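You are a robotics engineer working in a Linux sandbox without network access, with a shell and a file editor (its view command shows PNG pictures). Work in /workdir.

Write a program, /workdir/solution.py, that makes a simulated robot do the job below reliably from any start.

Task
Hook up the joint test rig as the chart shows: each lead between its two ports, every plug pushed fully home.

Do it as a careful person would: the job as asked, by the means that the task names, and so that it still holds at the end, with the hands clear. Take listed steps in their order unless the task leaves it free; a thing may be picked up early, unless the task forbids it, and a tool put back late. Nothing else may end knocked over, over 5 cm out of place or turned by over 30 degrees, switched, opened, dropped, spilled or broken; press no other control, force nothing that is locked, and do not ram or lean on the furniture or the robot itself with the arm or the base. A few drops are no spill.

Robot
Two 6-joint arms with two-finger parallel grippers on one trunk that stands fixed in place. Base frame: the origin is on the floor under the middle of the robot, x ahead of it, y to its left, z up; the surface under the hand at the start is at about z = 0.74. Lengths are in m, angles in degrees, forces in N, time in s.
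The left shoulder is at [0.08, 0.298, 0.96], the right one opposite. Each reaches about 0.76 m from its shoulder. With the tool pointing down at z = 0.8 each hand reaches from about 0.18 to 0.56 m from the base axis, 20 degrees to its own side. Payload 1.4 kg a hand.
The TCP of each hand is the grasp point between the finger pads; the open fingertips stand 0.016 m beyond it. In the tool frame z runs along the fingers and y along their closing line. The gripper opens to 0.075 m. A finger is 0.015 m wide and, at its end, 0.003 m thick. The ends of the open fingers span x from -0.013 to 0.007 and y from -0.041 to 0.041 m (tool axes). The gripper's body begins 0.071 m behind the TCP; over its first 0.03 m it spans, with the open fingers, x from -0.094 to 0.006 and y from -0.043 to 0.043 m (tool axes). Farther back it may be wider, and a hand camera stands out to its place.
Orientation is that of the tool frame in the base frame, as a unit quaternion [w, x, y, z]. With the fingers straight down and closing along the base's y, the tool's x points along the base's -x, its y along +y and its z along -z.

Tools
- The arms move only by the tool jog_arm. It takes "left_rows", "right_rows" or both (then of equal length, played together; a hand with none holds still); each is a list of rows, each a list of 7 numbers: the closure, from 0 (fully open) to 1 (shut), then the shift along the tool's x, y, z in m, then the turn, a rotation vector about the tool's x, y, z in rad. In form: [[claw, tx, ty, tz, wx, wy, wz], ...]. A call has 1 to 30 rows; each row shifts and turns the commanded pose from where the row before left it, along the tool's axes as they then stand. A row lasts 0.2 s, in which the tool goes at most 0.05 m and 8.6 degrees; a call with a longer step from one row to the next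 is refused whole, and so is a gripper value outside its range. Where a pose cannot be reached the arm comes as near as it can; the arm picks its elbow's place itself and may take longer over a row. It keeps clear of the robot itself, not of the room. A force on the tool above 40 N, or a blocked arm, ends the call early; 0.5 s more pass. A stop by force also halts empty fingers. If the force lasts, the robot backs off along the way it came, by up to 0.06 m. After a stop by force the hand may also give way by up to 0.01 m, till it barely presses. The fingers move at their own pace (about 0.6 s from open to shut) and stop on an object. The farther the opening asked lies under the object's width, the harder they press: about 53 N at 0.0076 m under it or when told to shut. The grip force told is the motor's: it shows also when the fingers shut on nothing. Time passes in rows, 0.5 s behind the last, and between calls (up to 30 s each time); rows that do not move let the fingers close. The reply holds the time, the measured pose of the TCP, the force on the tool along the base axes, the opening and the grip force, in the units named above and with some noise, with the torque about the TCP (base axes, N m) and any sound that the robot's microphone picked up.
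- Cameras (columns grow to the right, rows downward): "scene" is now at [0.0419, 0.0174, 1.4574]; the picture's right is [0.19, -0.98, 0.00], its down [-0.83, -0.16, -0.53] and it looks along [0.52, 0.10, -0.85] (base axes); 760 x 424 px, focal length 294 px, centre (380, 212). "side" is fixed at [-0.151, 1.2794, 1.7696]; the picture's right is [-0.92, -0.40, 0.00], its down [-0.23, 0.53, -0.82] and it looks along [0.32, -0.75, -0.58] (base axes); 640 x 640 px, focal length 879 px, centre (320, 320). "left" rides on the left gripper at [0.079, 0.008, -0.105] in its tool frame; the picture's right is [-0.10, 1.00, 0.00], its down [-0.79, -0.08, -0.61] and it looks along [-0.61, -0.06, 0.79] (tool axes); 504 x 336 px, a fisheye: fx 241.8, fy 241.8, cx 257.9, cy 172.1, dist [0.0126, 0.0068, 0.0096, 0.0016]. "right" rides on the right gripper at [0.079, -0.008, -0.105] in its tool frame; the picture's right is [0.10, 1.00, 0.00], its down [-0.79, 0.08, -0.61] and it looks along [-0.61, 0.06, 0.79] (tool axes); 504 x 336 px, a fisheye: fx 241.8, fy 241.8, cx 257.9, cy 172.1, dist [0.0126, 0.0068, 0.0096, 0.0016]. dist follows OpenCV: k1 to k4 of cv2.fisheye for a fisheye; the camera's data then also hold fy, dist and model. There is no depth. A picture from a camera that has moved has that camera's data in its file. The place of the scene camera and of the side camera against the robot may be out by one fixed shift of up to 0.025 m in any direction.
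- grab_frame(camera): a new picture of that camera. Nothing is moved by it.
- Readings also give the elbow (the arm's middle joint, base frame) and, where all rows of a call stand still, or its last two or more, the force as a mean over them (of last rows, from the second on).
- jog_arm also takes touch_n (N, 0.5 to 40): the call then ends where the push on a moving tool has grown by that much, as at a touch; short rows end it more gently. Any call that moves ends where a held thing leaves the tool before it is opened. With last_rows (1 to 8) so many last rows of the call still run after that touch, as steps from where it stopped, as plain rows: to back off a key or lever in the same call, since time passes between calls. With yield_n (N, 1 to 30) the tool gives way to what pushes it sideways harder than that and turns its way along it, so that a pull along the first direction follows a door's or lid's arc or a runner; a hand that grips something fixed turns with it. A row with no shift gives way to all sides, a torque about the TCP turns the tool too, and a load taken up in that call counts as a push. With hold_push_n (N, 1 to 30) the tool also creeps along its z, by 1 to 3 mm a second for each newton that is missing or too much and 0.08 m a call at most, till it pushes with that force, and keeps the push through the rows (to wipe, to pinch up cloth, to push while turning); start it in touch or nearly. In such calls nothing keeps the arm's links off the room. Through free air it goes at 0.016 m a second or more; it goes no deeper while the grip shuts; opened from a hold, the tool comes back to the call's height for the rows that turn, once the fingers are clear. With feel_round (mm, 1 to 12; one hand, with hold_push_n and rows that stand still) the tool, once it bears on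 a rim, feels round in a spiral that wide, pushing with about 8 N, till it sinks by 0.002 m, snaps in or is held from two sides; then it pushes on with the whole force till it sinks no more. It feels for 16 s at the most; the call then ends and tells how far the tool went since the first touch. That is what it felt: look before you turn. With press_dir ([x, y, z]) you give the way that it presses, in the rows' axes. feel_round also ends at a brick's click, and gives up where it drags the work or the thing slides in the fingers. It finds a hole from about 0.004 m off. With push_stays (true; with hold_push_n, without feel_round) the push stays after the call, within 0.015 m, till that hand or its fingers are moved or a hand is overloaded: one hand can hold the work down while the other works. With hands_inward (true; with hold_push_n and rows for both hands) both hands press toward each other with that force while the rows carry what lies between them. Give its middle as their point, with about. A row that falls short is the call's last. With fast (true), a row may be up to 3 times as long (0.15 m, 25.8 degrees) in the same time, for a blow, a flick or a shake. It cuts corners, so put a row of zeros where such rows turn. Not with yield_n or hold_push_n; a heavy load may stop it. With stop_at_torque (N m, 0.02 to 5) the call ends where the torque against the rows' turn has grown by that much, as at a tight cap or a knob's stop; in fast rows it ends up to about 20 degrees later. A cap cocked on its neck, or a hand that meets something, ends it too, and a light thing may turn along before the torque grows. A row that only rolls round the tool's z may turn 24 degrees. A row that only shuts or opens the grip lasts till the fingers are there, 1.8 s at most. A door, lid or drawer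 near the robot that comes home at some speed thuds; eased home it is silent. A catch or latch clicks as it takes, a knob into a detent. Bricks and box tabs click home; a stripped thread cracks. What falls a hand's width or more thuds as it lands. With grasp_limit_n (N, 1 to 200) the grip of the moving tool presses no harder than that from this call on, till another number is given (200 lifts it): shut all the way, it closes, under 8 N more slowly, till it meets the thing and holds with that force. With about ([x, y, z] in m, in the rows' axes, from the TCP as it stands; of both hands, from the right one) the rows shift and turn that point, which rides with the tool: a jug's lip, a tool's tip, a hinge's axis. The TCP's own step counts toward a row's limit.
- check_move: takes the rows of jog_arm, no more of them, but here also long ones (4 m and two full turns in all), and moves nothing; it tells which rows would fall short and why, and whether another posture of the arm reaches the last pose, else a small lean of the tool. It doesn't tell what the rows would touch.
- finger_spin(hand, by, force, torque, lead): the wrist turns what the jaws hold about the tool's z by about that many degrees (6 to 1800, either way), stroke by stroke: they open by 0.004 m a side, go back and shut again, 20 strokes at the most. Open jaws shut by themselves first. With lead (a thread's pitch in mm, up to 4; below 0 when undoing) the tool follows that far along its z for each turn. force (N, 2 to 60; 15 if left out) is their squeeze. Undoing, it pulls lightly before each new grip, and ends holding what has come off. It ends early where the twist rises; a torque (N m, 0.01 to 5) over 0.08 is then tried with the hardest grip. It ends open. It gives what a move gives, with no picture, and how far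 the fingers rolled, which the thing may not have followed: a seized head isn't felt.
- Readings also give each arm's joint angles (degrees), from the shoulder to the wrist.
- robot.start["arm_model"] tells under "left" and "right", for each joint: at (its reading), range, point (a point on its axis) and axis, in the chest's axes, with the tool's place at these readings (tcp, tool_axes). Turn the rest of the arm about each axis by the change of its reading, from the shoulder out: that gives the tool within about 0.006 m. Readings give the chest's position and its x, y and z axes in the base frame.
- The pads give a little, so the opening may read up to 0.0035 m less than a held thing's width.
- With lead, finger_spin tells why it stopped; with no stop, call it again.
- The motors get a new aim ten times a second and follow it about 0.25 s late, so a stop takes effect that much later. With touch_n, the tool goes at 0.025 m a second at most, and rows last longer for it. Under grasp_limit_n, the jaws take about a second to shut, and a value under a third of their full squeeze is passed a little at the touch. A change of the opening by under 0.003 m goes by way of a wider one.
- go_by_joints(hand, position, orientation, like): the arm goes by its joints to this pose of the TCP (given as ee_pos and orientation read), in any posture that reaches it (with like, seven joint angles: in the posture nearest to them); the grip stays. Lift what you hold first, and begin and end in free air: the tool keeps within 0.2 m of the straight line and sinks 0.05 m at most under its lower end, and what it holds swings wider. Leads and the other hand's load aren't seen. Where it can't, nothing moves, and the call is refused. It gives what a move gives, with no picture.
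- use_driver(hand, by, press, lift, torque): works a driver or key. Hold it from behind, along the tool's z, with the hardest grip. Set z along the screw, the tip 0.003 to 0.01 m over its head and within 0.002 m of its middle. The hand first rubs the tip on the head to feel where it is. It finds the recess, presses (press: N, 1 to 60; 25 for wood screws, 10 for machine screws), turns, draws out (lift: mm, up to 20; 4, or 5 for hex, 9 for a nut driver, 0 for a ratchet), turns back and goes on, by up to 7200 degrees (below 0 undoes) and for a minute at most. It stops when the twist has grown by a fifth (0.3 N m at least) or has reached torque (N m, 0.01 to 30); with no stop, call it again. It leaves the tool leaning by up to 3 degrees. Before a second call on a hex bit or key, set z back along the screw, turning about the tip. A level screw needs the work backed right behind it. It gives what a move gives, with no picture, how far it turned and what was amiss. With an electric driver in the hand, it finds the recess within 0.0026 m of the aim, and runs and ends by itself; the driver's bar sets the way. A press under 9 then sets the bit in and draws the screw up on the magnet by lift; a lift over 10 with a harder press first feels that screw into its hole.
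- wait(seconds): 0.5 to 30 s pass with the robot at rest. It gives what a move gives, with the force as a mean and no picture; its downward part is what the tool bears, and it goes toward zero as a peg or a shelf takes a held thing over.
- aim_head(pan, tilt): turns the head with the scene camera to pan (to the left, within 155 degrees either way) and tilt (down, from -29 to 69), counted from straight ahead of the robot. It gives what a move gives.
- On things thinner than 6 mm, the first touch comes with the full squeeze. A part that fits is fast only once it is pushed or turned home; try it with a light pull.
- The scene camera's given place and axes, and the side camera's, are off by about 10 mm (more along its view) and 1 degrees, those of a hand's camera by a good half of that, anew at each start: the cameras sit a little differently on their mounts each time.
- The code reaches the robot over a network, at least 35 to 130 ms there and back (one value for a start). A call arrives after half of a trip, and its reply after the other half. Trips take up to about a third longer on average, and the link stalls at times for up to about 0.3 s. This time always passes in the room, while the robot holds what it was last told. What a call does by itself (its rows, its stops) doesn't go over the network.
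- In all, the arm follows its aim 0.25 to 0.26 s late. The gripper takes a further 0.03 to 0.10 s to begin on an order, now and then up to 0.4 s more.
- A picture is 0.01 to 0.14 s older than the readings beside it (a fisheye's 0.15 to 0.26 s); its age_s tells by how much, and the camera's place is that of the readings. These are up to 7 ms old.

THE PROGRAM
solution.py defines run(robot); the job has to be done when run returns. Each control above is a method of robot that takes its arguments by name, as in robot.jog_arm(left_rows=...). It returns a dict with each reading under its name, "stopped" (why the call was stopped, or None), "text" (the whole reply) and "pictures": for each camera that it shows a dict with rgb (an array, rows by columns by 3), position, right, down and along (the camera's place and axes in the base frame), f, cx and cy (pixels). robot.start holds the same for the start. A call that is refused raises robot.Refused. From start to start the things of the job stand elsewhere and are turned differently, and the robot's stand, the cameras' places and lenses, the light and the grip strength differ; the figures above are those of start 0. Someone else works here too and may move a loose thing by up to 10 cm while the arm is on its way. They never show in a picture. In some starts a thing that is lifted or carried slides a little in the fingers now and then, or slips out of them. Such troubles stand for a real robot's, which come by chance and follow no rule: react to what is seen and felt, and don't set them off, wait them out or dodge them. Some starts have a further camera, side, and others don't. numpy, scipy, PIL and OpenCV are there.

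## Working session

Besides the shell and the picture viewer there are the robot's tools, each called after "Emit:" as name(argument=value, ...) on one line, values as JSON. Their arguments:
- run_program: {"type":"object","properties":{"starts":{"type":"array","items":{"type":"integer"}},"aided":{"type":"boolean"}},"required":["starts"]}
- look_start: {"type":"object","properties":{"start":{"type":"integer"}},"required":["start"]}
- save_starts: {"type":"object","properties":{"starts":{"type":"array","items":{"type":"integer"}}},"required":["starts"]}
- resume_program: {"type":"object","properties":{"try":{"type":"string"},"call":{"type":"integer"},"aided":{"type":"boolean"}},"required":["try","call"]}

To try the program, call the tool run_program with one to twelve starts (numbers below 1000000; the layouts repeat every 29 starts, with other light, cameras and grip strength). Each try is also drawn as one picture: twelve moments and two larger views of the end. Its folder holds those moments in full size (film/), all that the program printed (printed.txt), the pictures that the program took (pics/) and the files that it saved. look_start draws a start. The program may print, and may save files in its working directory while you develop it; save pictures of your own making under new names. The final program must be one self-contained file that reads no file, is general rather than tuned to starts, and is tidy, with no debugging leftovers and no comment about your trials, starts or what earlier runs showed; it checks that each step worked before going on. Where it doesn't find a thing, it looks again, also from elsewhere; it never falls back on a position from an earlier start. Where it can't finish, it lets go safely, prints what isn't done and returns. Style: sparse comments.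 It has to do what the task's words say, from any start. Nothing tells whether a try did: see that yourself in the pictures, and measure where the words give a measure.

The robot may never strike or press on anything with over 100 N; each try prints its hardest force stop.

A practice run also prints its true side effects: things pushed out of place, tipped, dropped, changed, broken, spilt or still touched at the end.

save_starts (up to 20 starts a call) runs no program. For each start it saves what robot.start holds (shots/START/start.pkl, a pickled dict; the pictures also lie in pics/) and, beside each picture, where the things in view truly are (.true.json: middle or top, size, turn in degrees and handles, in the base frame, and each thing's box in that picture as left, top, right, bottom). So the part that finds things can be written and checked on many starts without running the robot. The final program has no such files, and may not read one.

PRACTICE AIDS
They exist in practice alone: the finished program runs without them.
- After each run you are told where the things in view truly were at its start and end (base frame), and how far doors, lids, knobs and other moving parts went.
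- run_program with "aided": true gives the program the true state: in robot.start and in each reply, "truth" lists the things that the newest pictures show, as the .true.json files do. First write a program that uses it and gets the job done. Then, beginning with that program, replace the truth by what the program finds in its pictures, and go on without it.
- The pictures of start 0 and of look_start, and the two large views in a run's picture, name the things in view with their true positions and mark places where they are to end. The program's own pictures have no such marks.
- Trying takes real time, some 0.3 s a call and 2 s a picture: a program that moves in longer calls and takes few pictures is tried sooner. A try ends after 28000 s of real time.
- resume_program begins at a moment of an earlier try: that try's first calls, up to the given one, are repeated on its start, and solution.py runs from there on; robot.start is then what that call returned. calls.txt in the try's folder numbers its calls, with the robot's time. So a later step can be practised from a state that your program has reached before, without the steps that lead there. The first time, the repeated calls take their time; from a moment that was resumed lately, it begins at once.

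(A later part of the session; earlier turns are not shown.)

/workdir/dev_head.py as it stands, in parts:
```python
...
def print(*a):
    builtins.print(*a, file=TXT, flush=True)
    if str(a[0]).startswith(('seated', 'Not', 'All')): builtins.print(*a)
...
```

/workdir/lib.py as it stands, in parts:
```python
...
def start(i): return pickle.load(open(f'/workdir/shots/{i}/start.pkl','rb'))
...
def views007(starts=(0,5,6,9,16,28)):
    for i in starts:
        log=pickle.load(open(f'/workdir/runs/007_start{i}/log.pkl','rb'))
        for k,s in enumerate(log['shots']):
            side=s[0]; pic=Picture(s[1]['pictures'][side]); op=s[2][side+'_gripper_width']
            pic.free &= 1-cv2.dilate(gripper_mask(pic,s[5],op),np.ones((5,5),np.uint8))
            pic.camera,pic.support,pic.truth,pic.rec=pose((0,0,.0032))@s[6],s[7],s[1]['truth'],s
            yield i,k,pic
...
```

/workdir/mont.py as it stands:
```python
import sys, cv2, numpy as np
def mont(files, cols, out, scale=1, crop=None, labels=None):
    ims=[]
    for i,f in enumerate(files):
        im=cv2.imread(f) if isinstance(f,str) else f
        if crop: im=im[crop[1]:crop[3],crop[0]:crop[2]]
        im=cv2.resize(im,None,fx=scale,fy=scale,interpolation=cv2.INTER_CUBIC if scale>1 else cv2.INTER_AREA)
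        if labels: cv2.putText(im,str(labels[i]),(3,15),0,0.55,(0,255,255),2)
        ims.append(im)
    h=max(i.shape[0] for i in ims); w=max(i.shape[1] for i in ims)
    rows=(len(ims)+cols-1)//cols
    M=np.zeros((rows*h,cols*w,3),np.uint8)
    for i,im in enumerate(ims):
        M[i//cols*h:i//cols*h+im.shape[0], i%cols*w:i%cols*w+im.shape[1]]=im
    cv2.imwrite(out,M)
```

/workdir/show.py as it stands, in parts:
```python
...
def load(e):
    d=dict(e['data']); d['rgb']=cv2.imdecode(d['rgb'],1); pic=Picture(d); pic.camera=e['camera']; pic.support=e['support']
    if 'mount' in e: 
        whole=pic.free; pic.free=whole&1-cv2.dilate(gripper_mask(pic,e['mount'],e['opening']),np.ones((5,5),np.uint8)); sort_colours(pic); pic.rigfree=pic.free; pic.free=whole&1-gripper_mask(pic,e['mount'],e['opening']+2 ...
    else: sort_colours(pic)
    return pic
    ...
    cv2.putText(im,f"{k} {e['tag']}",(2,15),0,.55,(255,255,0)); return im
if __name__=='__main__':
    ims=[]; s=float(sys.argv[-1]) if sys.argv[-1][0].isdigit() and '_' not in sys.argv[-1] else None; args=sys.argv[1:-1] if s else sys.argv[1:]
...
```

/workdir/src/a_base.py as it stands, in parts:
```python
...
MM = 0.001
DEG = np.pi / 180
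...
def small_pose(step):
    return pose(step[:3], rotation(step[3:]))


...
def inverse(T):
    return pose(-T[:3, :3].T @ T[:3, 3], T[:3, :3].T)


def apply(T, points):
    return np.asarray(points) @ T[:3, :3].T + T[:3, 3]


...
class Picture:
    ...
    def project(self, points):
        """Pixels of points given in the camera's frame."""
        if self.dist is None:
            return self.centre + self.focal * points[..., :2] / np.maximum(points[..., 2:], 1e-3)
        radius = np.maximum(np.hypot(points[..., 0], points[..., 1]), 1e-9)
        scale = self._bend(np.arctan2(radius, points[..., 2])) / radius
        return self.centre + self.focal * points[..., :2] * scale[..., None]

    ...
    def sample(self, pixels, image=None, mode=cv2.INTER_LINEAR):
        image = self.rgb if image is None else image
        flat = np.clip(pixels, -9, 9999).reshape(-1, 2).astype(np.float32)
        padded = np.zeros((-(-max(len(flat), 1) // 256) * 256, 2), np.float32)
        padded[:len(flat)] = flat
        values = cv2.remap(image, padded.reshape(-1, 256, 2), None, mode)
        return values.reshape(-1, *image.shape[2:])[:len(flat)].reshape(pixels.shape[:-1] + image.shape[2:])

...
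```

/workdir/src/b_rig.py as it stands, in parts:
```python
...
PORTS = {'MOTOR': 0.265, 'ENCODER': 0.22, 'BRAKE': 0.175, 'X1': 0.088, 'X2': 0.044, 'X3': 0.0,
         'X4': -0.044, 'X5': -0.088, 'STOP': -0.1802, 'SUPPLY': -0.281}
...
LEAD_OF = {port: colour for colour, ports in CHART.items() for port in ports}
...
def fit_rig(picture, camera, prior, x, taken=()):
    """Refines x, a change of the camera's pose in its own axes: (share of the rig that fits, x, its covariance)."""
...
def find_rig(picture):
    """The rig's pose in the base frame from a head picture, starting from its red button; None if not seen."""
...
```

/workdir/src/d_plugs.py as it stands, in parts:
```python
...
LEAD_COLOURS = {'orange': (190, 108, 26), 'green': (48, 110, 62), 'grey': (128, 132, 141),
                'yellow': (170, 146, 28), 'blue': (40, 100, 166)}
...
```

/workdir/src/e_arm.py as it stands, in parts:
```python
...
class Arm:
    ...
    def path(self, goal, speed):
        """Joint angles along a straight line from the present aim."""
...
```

View /workdir/v/b.png

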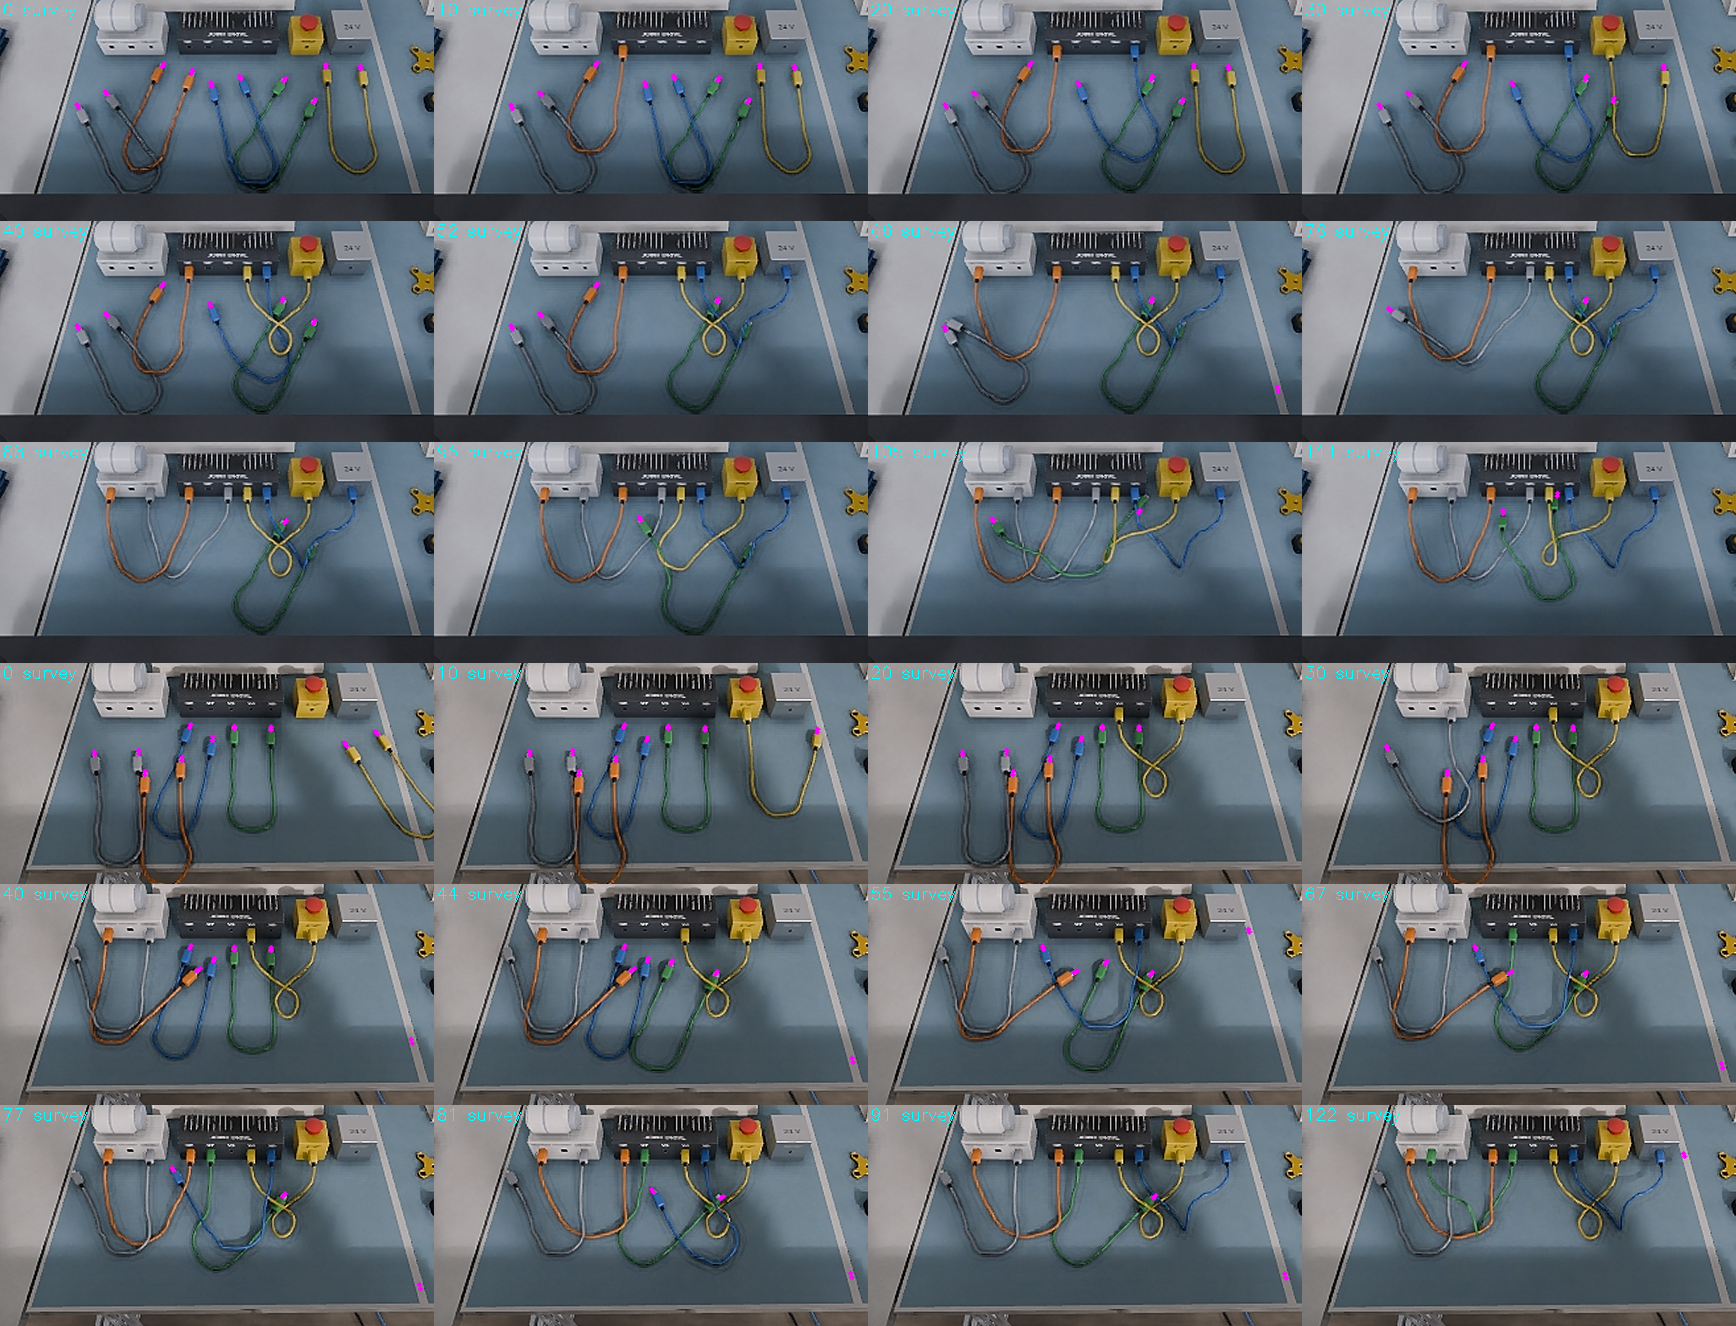

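View /workdir/v/a.png

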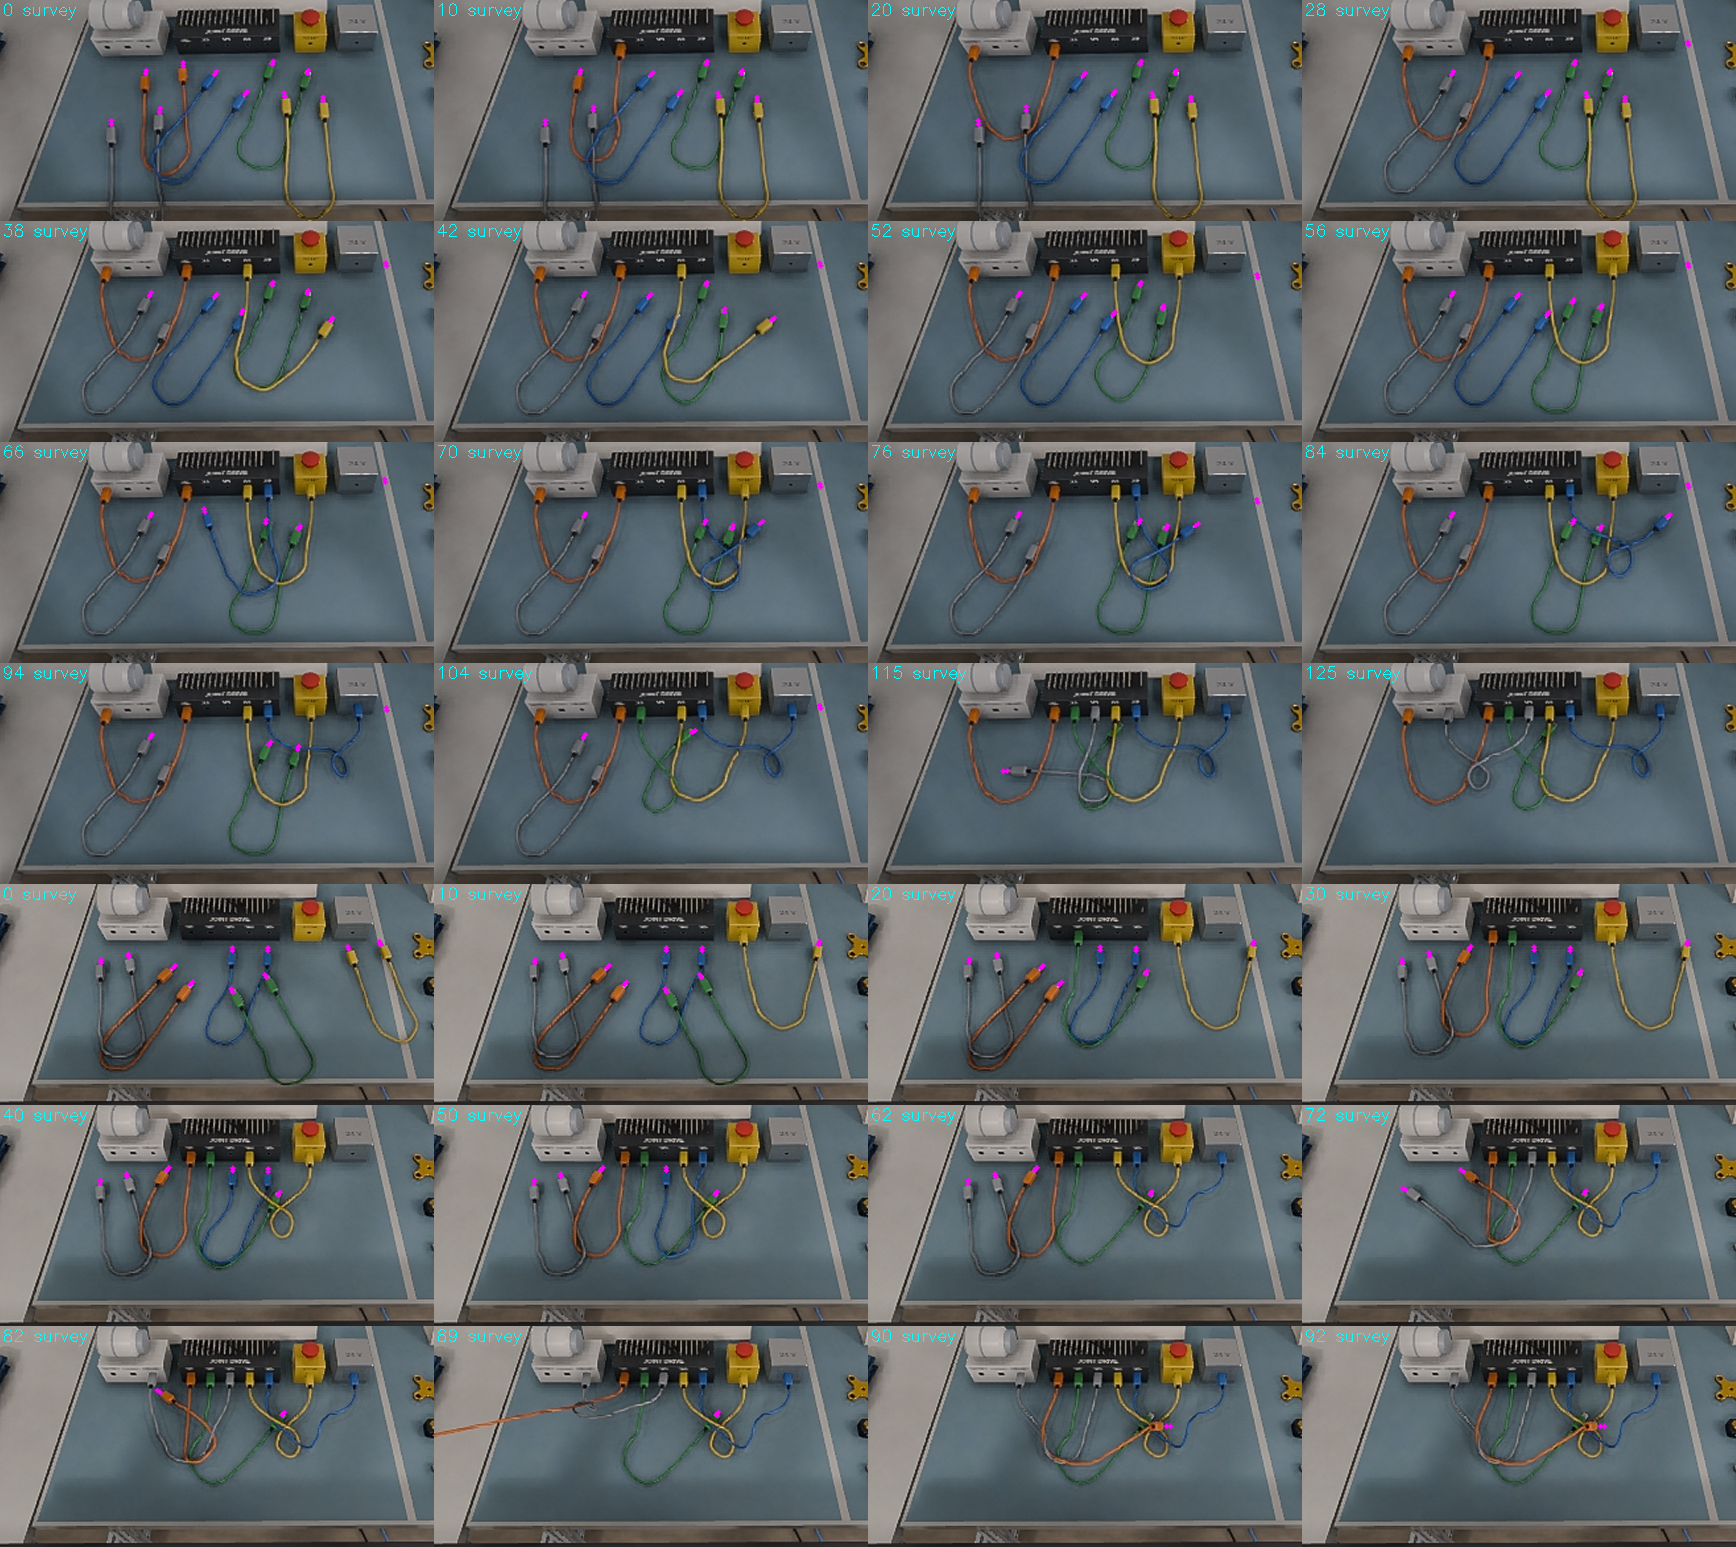

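```bash
cd /workdir && cat > t20.py <<'E'
from lib import *
import os
def top(pic,cam,res=1.5*MM,z=3*MM,x0=0.02,x1=-0.36,y0=0.42,y1=-0.42):
    x,y=np.meshgrid(np.arange(x0,x1,-res),np.arange(y0,y1,-res),indexing='ij')
    px=pic.project(apply(inverse(cam),np.stack([x,y,x*0+z],-1)))
    return pic.sample(px,pic.raw,cv2.INTER_CUBIC)[...,::-1].copy()
if __name__=='__main__':
    if not os.path.exists('heads.pkl'):
        H={}
        for i in range(29):
            pic=Picture(start(i)['pictures']['scene']); rig=find_rig(pic)
            if rig is None: print(i,'none'); continue
            cam=inverse(rig)@pic.given
            H[i]=(cam@small_pose(fit_rig(pic,cam,np.diag([8*MM]*3+[DEG]*3)**2,np.zeros(6))[1]),rig)
        pickle.dump(H,open('heads.pkl','wb'))
    H=pickle.load(open('heads.pkl','rb')); ims=[]
    for i,(cam,rig) in H.items():
        pic=Picture(start(i)['pictures']['scene']); im=top(pic,cam,1.45*MM)
        for n,y in PORTS.items(): cv2.line(im,(int((0.42-y)/1.45/MM),0),(int((0.42-y)/1.45/MM),22),LEAD_COLOURS[LEAD_OF[n]][::-1],3)
        cv2.putText(im,f'{i} {rig[0,3]:.2f} {rig[1,3]:.2f}',(2,15),0,.5,(0,0,255)); ims.append(im)
    mont(ims[:15],3,'v/a.png'); mont(ims[15:],3,'v/b.png')
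E
python t20.py
```

```text
5 none
18 none
```

View /workdir/v/a.png

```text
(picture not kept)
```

View /workdir/v/b.png

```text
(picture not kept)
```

```bash
cd /workdir; awk '/^left orange MOTOR/{n++} n==1' runs/016_start16/log.txt | cut -c1-170 | head -32; echo ======; awk '/^left grey BRAKE/{n++} n==1' runs/016_start9/log.txt | cut -c1-170 | head -20; echo =====;  awk '/^left green X2/{n++} n==1' runs/016_start9/log.txt | cut -c1-170 | head -36
```

```text
left orange MOTOR [-36.9 153.5 8.3 0.0 0.0 54.0]
  83 c314 t496 sight s0.88 body 0.91 relief 1.00 plug [-37.4 152.9 6.2 -0.4 10.0 51.0] tool [-11.6 1.9 55.7 1.3 -9.0 2.3]
  grip 0 1.32
  84 c316 t499 sight s0.81 body 0.90 relief 1.00 plug [-37.8 152.1 7.2 -0.3 10.6 51.2] tool [-3.6 0.4 23.5 0.3 -10.4 0.0]
  85 c320 t503 sight s0.63 body 0.92 relief 1.00 plug [-38.0 151.6 7.5 0.2 10.9 51.0] tool [-0.2 -0.4 9.7 -0.4 -10.8 0.3]
  creep 3 [-0.54  0.75  2.4 ]
  creep 0.7 [ 0.85 -3.93  1.4 ]
  creep 0 [-0.84  1.48 -2.1 ]
  creep 0 [-1.37  3.13 -2.3 ]
  creep 0 [-0.74  2.5  -1.5 ]
  width 16.2
  86 c327 t511 refit s0.59 body 0.65 relief 1.00 change [-0.7 -0.4 0.3 0.1 -0.2 -0.1]
  87 c327 t511 held s0.59 held [-0.1 -0.4 -0.9 0.1 10.5 -0.1] plug [-38.8 153.2 7.7 0.6 10.6 51.0]
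  88 c329 t517 held s0.64 held [-0.1 -0.4 -0.9 0.1 10.5 -0.1] plug [-40.9 262.6 32.9 -0.5 0.4 0.4]
  giving up: the plug sits askew in the fingers
  lay down at [-59.5 261.0 8.3 0.0 0.0 0.0]
TROUBLE left orange MOTOR the plug sits askew in the fingers
  89 c335 t527 survey s0.00 loose 
  options [(2.7, 'l', 'green', 'ENCODER')] best 2.7
left green ENCODER [-99.0 -114.4 8.3 0.0 0.0 -33.0]
TROUBLE left green ENCODER stopped in row 19 (left hand): the held thing left the tool; the commanded pose is now the
  90 c339 t536 survey s0.00 loose 
  options [(2.4, 'l', 'orange', 'MOTOR')] best 2.4
======
left grey BRAKE [-177.0 229.0 8.3 0.0 0.0 15.0]
  21 c87 t143 sight s0.91 body 0.75 relief 1.00 plug [-178.9 219.6 8.2 -0.8 0.1 14.7] tool [-2.1 6.9 52.6 0.4 1.3 -0.4]
  grip 2 0.54
  22 c89 t145 sight s0.88 body 0.80 relief 1.00 plug [-179.1 219.3 9.2 -0.9 0.1 14.7] tool [-5.7 0.1 19.2 1.1 1.0 -0.2]
  23 c93 t149 sight s0.79 body 0.78 relief 1.00 plug [-179.3 219.4 8.9 -1.7 0.1 14.4] tool [1.3 -1.0 6.0 1.8 -0.5 0.4]
  creep 3 [-2.92  0.4   2.05]
  creep 0.7 [ 0.61 -0.12  1.  ]
  width 15.699999999999998
  24 c97 t154 refit s0.80 body 0.41 relief 1.00 change [-0.3 -0.6 0.0 0.0 -0.0 -0.5]
  25 c97 t154 held s0.80 held [-0.9 -0.6 -1.0 0.0 -0.1 -0.5] plug [-177.6 217.5 9.1 0.2 -0.2 13.6]
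  26 c99 t159 refit s0.77 body 0.31 relief 0.00 change [0.5 -0.3 2.6 -0.0 -2.5 -0.2]
  27 c99 t159 refit s0.77 body 0.39 relief 0.00 change [0.8 -0.3 3.8 -0.0 -1.1 -0.1]
  giving up: the plug has slipped
  lay down at [-59.5 173.0 8.3 0.0 0.0 0.0]
TROUBLE left grey BRAKE the plug has slipped
  28 c105 t169 survey s0.00 loose 
  options [(1.7, 'l', 'yellow', 'X4'), (3.0, 'r', 'yellow', 'STOP'), (3.2, 'l', 'yellow', 'X4'), (4.0, 'l', 'grey', 'X3'), (4.4, 'r', 'yellow', 'STOP')] best 1.7
left yellow X4 [-123.6 -120.4 8.3 0.0 0.0 6.0]
  29 c107 t177 sight s0.78 body 0.92 relief 1.00 plug [-121.5 -124.5 8.5 -1.4 1.4 1.3] tool [-6.2 5.4 51.9 2.3 -0.1 3.4]
  grip 1 0.6
=====
left green X2 [-86.8 -87.3 8.3 0.0 0.0 -24.0]
  71 c263 t434 sight s0.81 body 0.90 relief 0.89 plug [-85.8 -88.9 7.5 0.8 2.1 -19.9] tool [-10.3 2.8 51.6 -0.6 -0.9 -4.5]
  grip 0 0.01
  72 c265 t436 sight s0.83 body 0.77 relief 0.89 plug [-85.5 -88.7 7.3 0.8 1.8 -19.5] tool [-4.7 1.4 21.0 -0.4 -1.0 -0.6]
  73 c269 t440 sight s0.84 body 0.76 relief 0.89 plug [-85.5 -89.0 7.2 -0.0 1.8 -19.9] tool [1.7 -0.2 9.6 -0.1 -2.4 0.4]
  creep 3 [ 2.58 -0.38  6.28]
  creep 0.7 [ 2.78 -0.47  3.31]
  creep 0 [ 0.86 -0.37  1.29]
  creep 0 [ 0.69 -0.23  1.16]
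  width 15.5
  74 c275 t447 refit s0.85 body 0.58 relief 0.89 change [-0.5 -0.7 0.4 -0.1 -0.7 -0.2]
  75 c275 t447 held s0.85 held [-1.2 -0.7 -1.2 -0.1 1.3 -0.2] plug [-85.6 -89.4 7.6 -0.1 0.9 -20.0]
TROUBLE left green X2 stopped in row 9 (left hand): the held thing left the tool; the commanded pose is now the 
  76 c280 t455 survey s0.00 loose 
  options [(0.7, 'r', 'blue', 'SUPPLY'), (2.2, 'l', 'green', 'X2'), (3.2, 'l', 'grey', 'X3'), (4.0, 'l', 'green', 'X2'), (4.8, 'l', 'green', 'ENCODER')] best 0.7
right blue SUPPLY [-91.6 -206.0 8.3 0.0 0.0 -57.0]
  77 c282 t462 sight s0.61 body 0.41 relief 1.00 plug [-86.7 -208.9 8.2 0.4 0.1 -45.7] tool [-5.9 -3.4 54.8 -1.3 0.7 -11.2]
  grip 1 0.72
  78 c284 t464 sight s0.59 body 0.71 relief 0.44 plug [-88.0 -205.0 5.8 2.5 9.5 -45.6] tool [1.2 -2.4 21.1 -2.8 -9.3 0.0]
  79 c288 t470 sight s0.65 body 0.52 relief 0.67 plug [-87.8 -204.2 5.5 2.3 9.7 -45.7] tool [1.5 1.0 10.4 -1.6 -9.9 0.0]
  creep 3 [1.83 0.47 2.79]
  creep 0.7 [0.79 2.04 2.48]
  creep 0 [1.33 1.6  0.26]
  width 15.9
  80 c293 t475 refit s0.61 body 0.33 relief 0.78 change [-0.1 0.1 0.4 0.1 -0.0 0.3]
  81 c293 t475 held s0.61 held [-1.6 0.1 -2.4 0.1 10.1 0.3] plug [-85.5 -203.7 5.6 0.6 9.8 -45.5]
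  82 c295 t480 refit s0.75 body 0.63 relief 1.00 change [-0.6 0.4 -3.4 0.0 6.1 -0.1]
  83 c295 t480 held s0.75 held [-2.8 0.5 -5.7 0.2 16.2 0.3] plug [-40.0 -278.9 29.1 0.0 6.2 0.4]
  giving up: the plug sits askew in the fingers
  lay down at [-59.5 -278.0 8.3 0.0 0.0 0.0]
TROUBLE right blue SUPPLY the plug sits askew in the fingers
  84 c301 t491 survey s0.00 loose 
  options [(0.1, 'r', 'blue', 'SUPPLY'), (2.0, 'l', 'green', 'X2'), (3.5, 'l', 'grey', 'X3'), (4.0, 'l', 'green', 'X2'), (4.6, 'l', 'green', 'ENCODER')] best 0.1
right blue SUPPLY [-72.6 -291.5 8.3 0.0 0.0 -48.0]
  85 c303 t498 sight s0.73 body 0.86 relief 1.00 plug [-72.5 -289.7 7.1 5.5 5.1 -45.7] tool [-5.1 1.4 56.8 -6.3 -4.3 -1.6]
  grip 0 0.0
```

```bash
cd /workdir && grep -n -A12 -E '^right green X2 \[-81.5' runs/016_start5/log.txt | cut -c1-150 | head -14; python show.py 016_9 "[25,26,27,75,83]" 016_5 "[53,55,67,89,92,93,94,95,97,101,103,104,112,114,124]" 016_16 "[85,87,88,91,93]"; sed -n '330,340p' runs/016_start16/calls.txt | cut -c1-200
```

```text
182:right green X2 [-81.5 -124.1 8.3 0.0 0.0 -36.0]
183-  89 c330 t525 sight s0.81 body 0.74 relief 0.00 plug [-75.6 -121.9 4.2 2.0 13.3 -31.0] tool [-20.8 -6.3 57.5 -1.8 -12.3 -4.2]
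184-  grip 0 7.81
185-  90 c332 t527 sight s0.80 body 0.30 relief 0.00 plug [-75.7 -121.6 4.9 2.3 13.2 -30.4] tool [-5.2 -0.0 27.2 -2.1 -13.5 -0.4]
186-  91 c332 t527 sight s0.80 body 0.49 relief 0.22 plug [-72.5 -123.2 3.3 4.0 21.6 -29.4] tool [-13.0 0.5 26.3 -3.4 -22.0 -0.5]
187-  92 c336 t532 sight s0.76 body 0.24 relief 0.00 plug [-72.7 -123.1 3.5 2.9 21.8 -29.5] tool [-3.4 5.6 14.6 -2.0 -22.1 1.5]
188-  93 c336 t532 sight s0.76 body 0.28 relief 0.67 plug [-71.4 -121.5 4.3 3.3 15.5 -25.8] tool [-1.7 3.5 14.1 -1.3 -16.1 -2.5]
189-  creep 3 [2.41 5.72 6.37]
190-  creep 0.7 [2.93 6.06 3.81]
191-  creep 0 [4.1  5.93 2.81]
192-  creep 0 [3.37 5.84 2.14]
193-  creep 0 [3.36 5.38 1.44]
194-  width 16.099999999999998
330 519.8 s jog_arm
331 521.8 s jog_arm
332 523.3 s jog_arm
333 525.9 s jog_arm
334 527.1 s go_by_joints
335 527.2 s grab_frame
336 532.3 s jog_arm
337 534.5 s jog_arm
338 536.2 s go_by_joints
339 536.3 s grab_frame
340 541.8 s jog_arm
```

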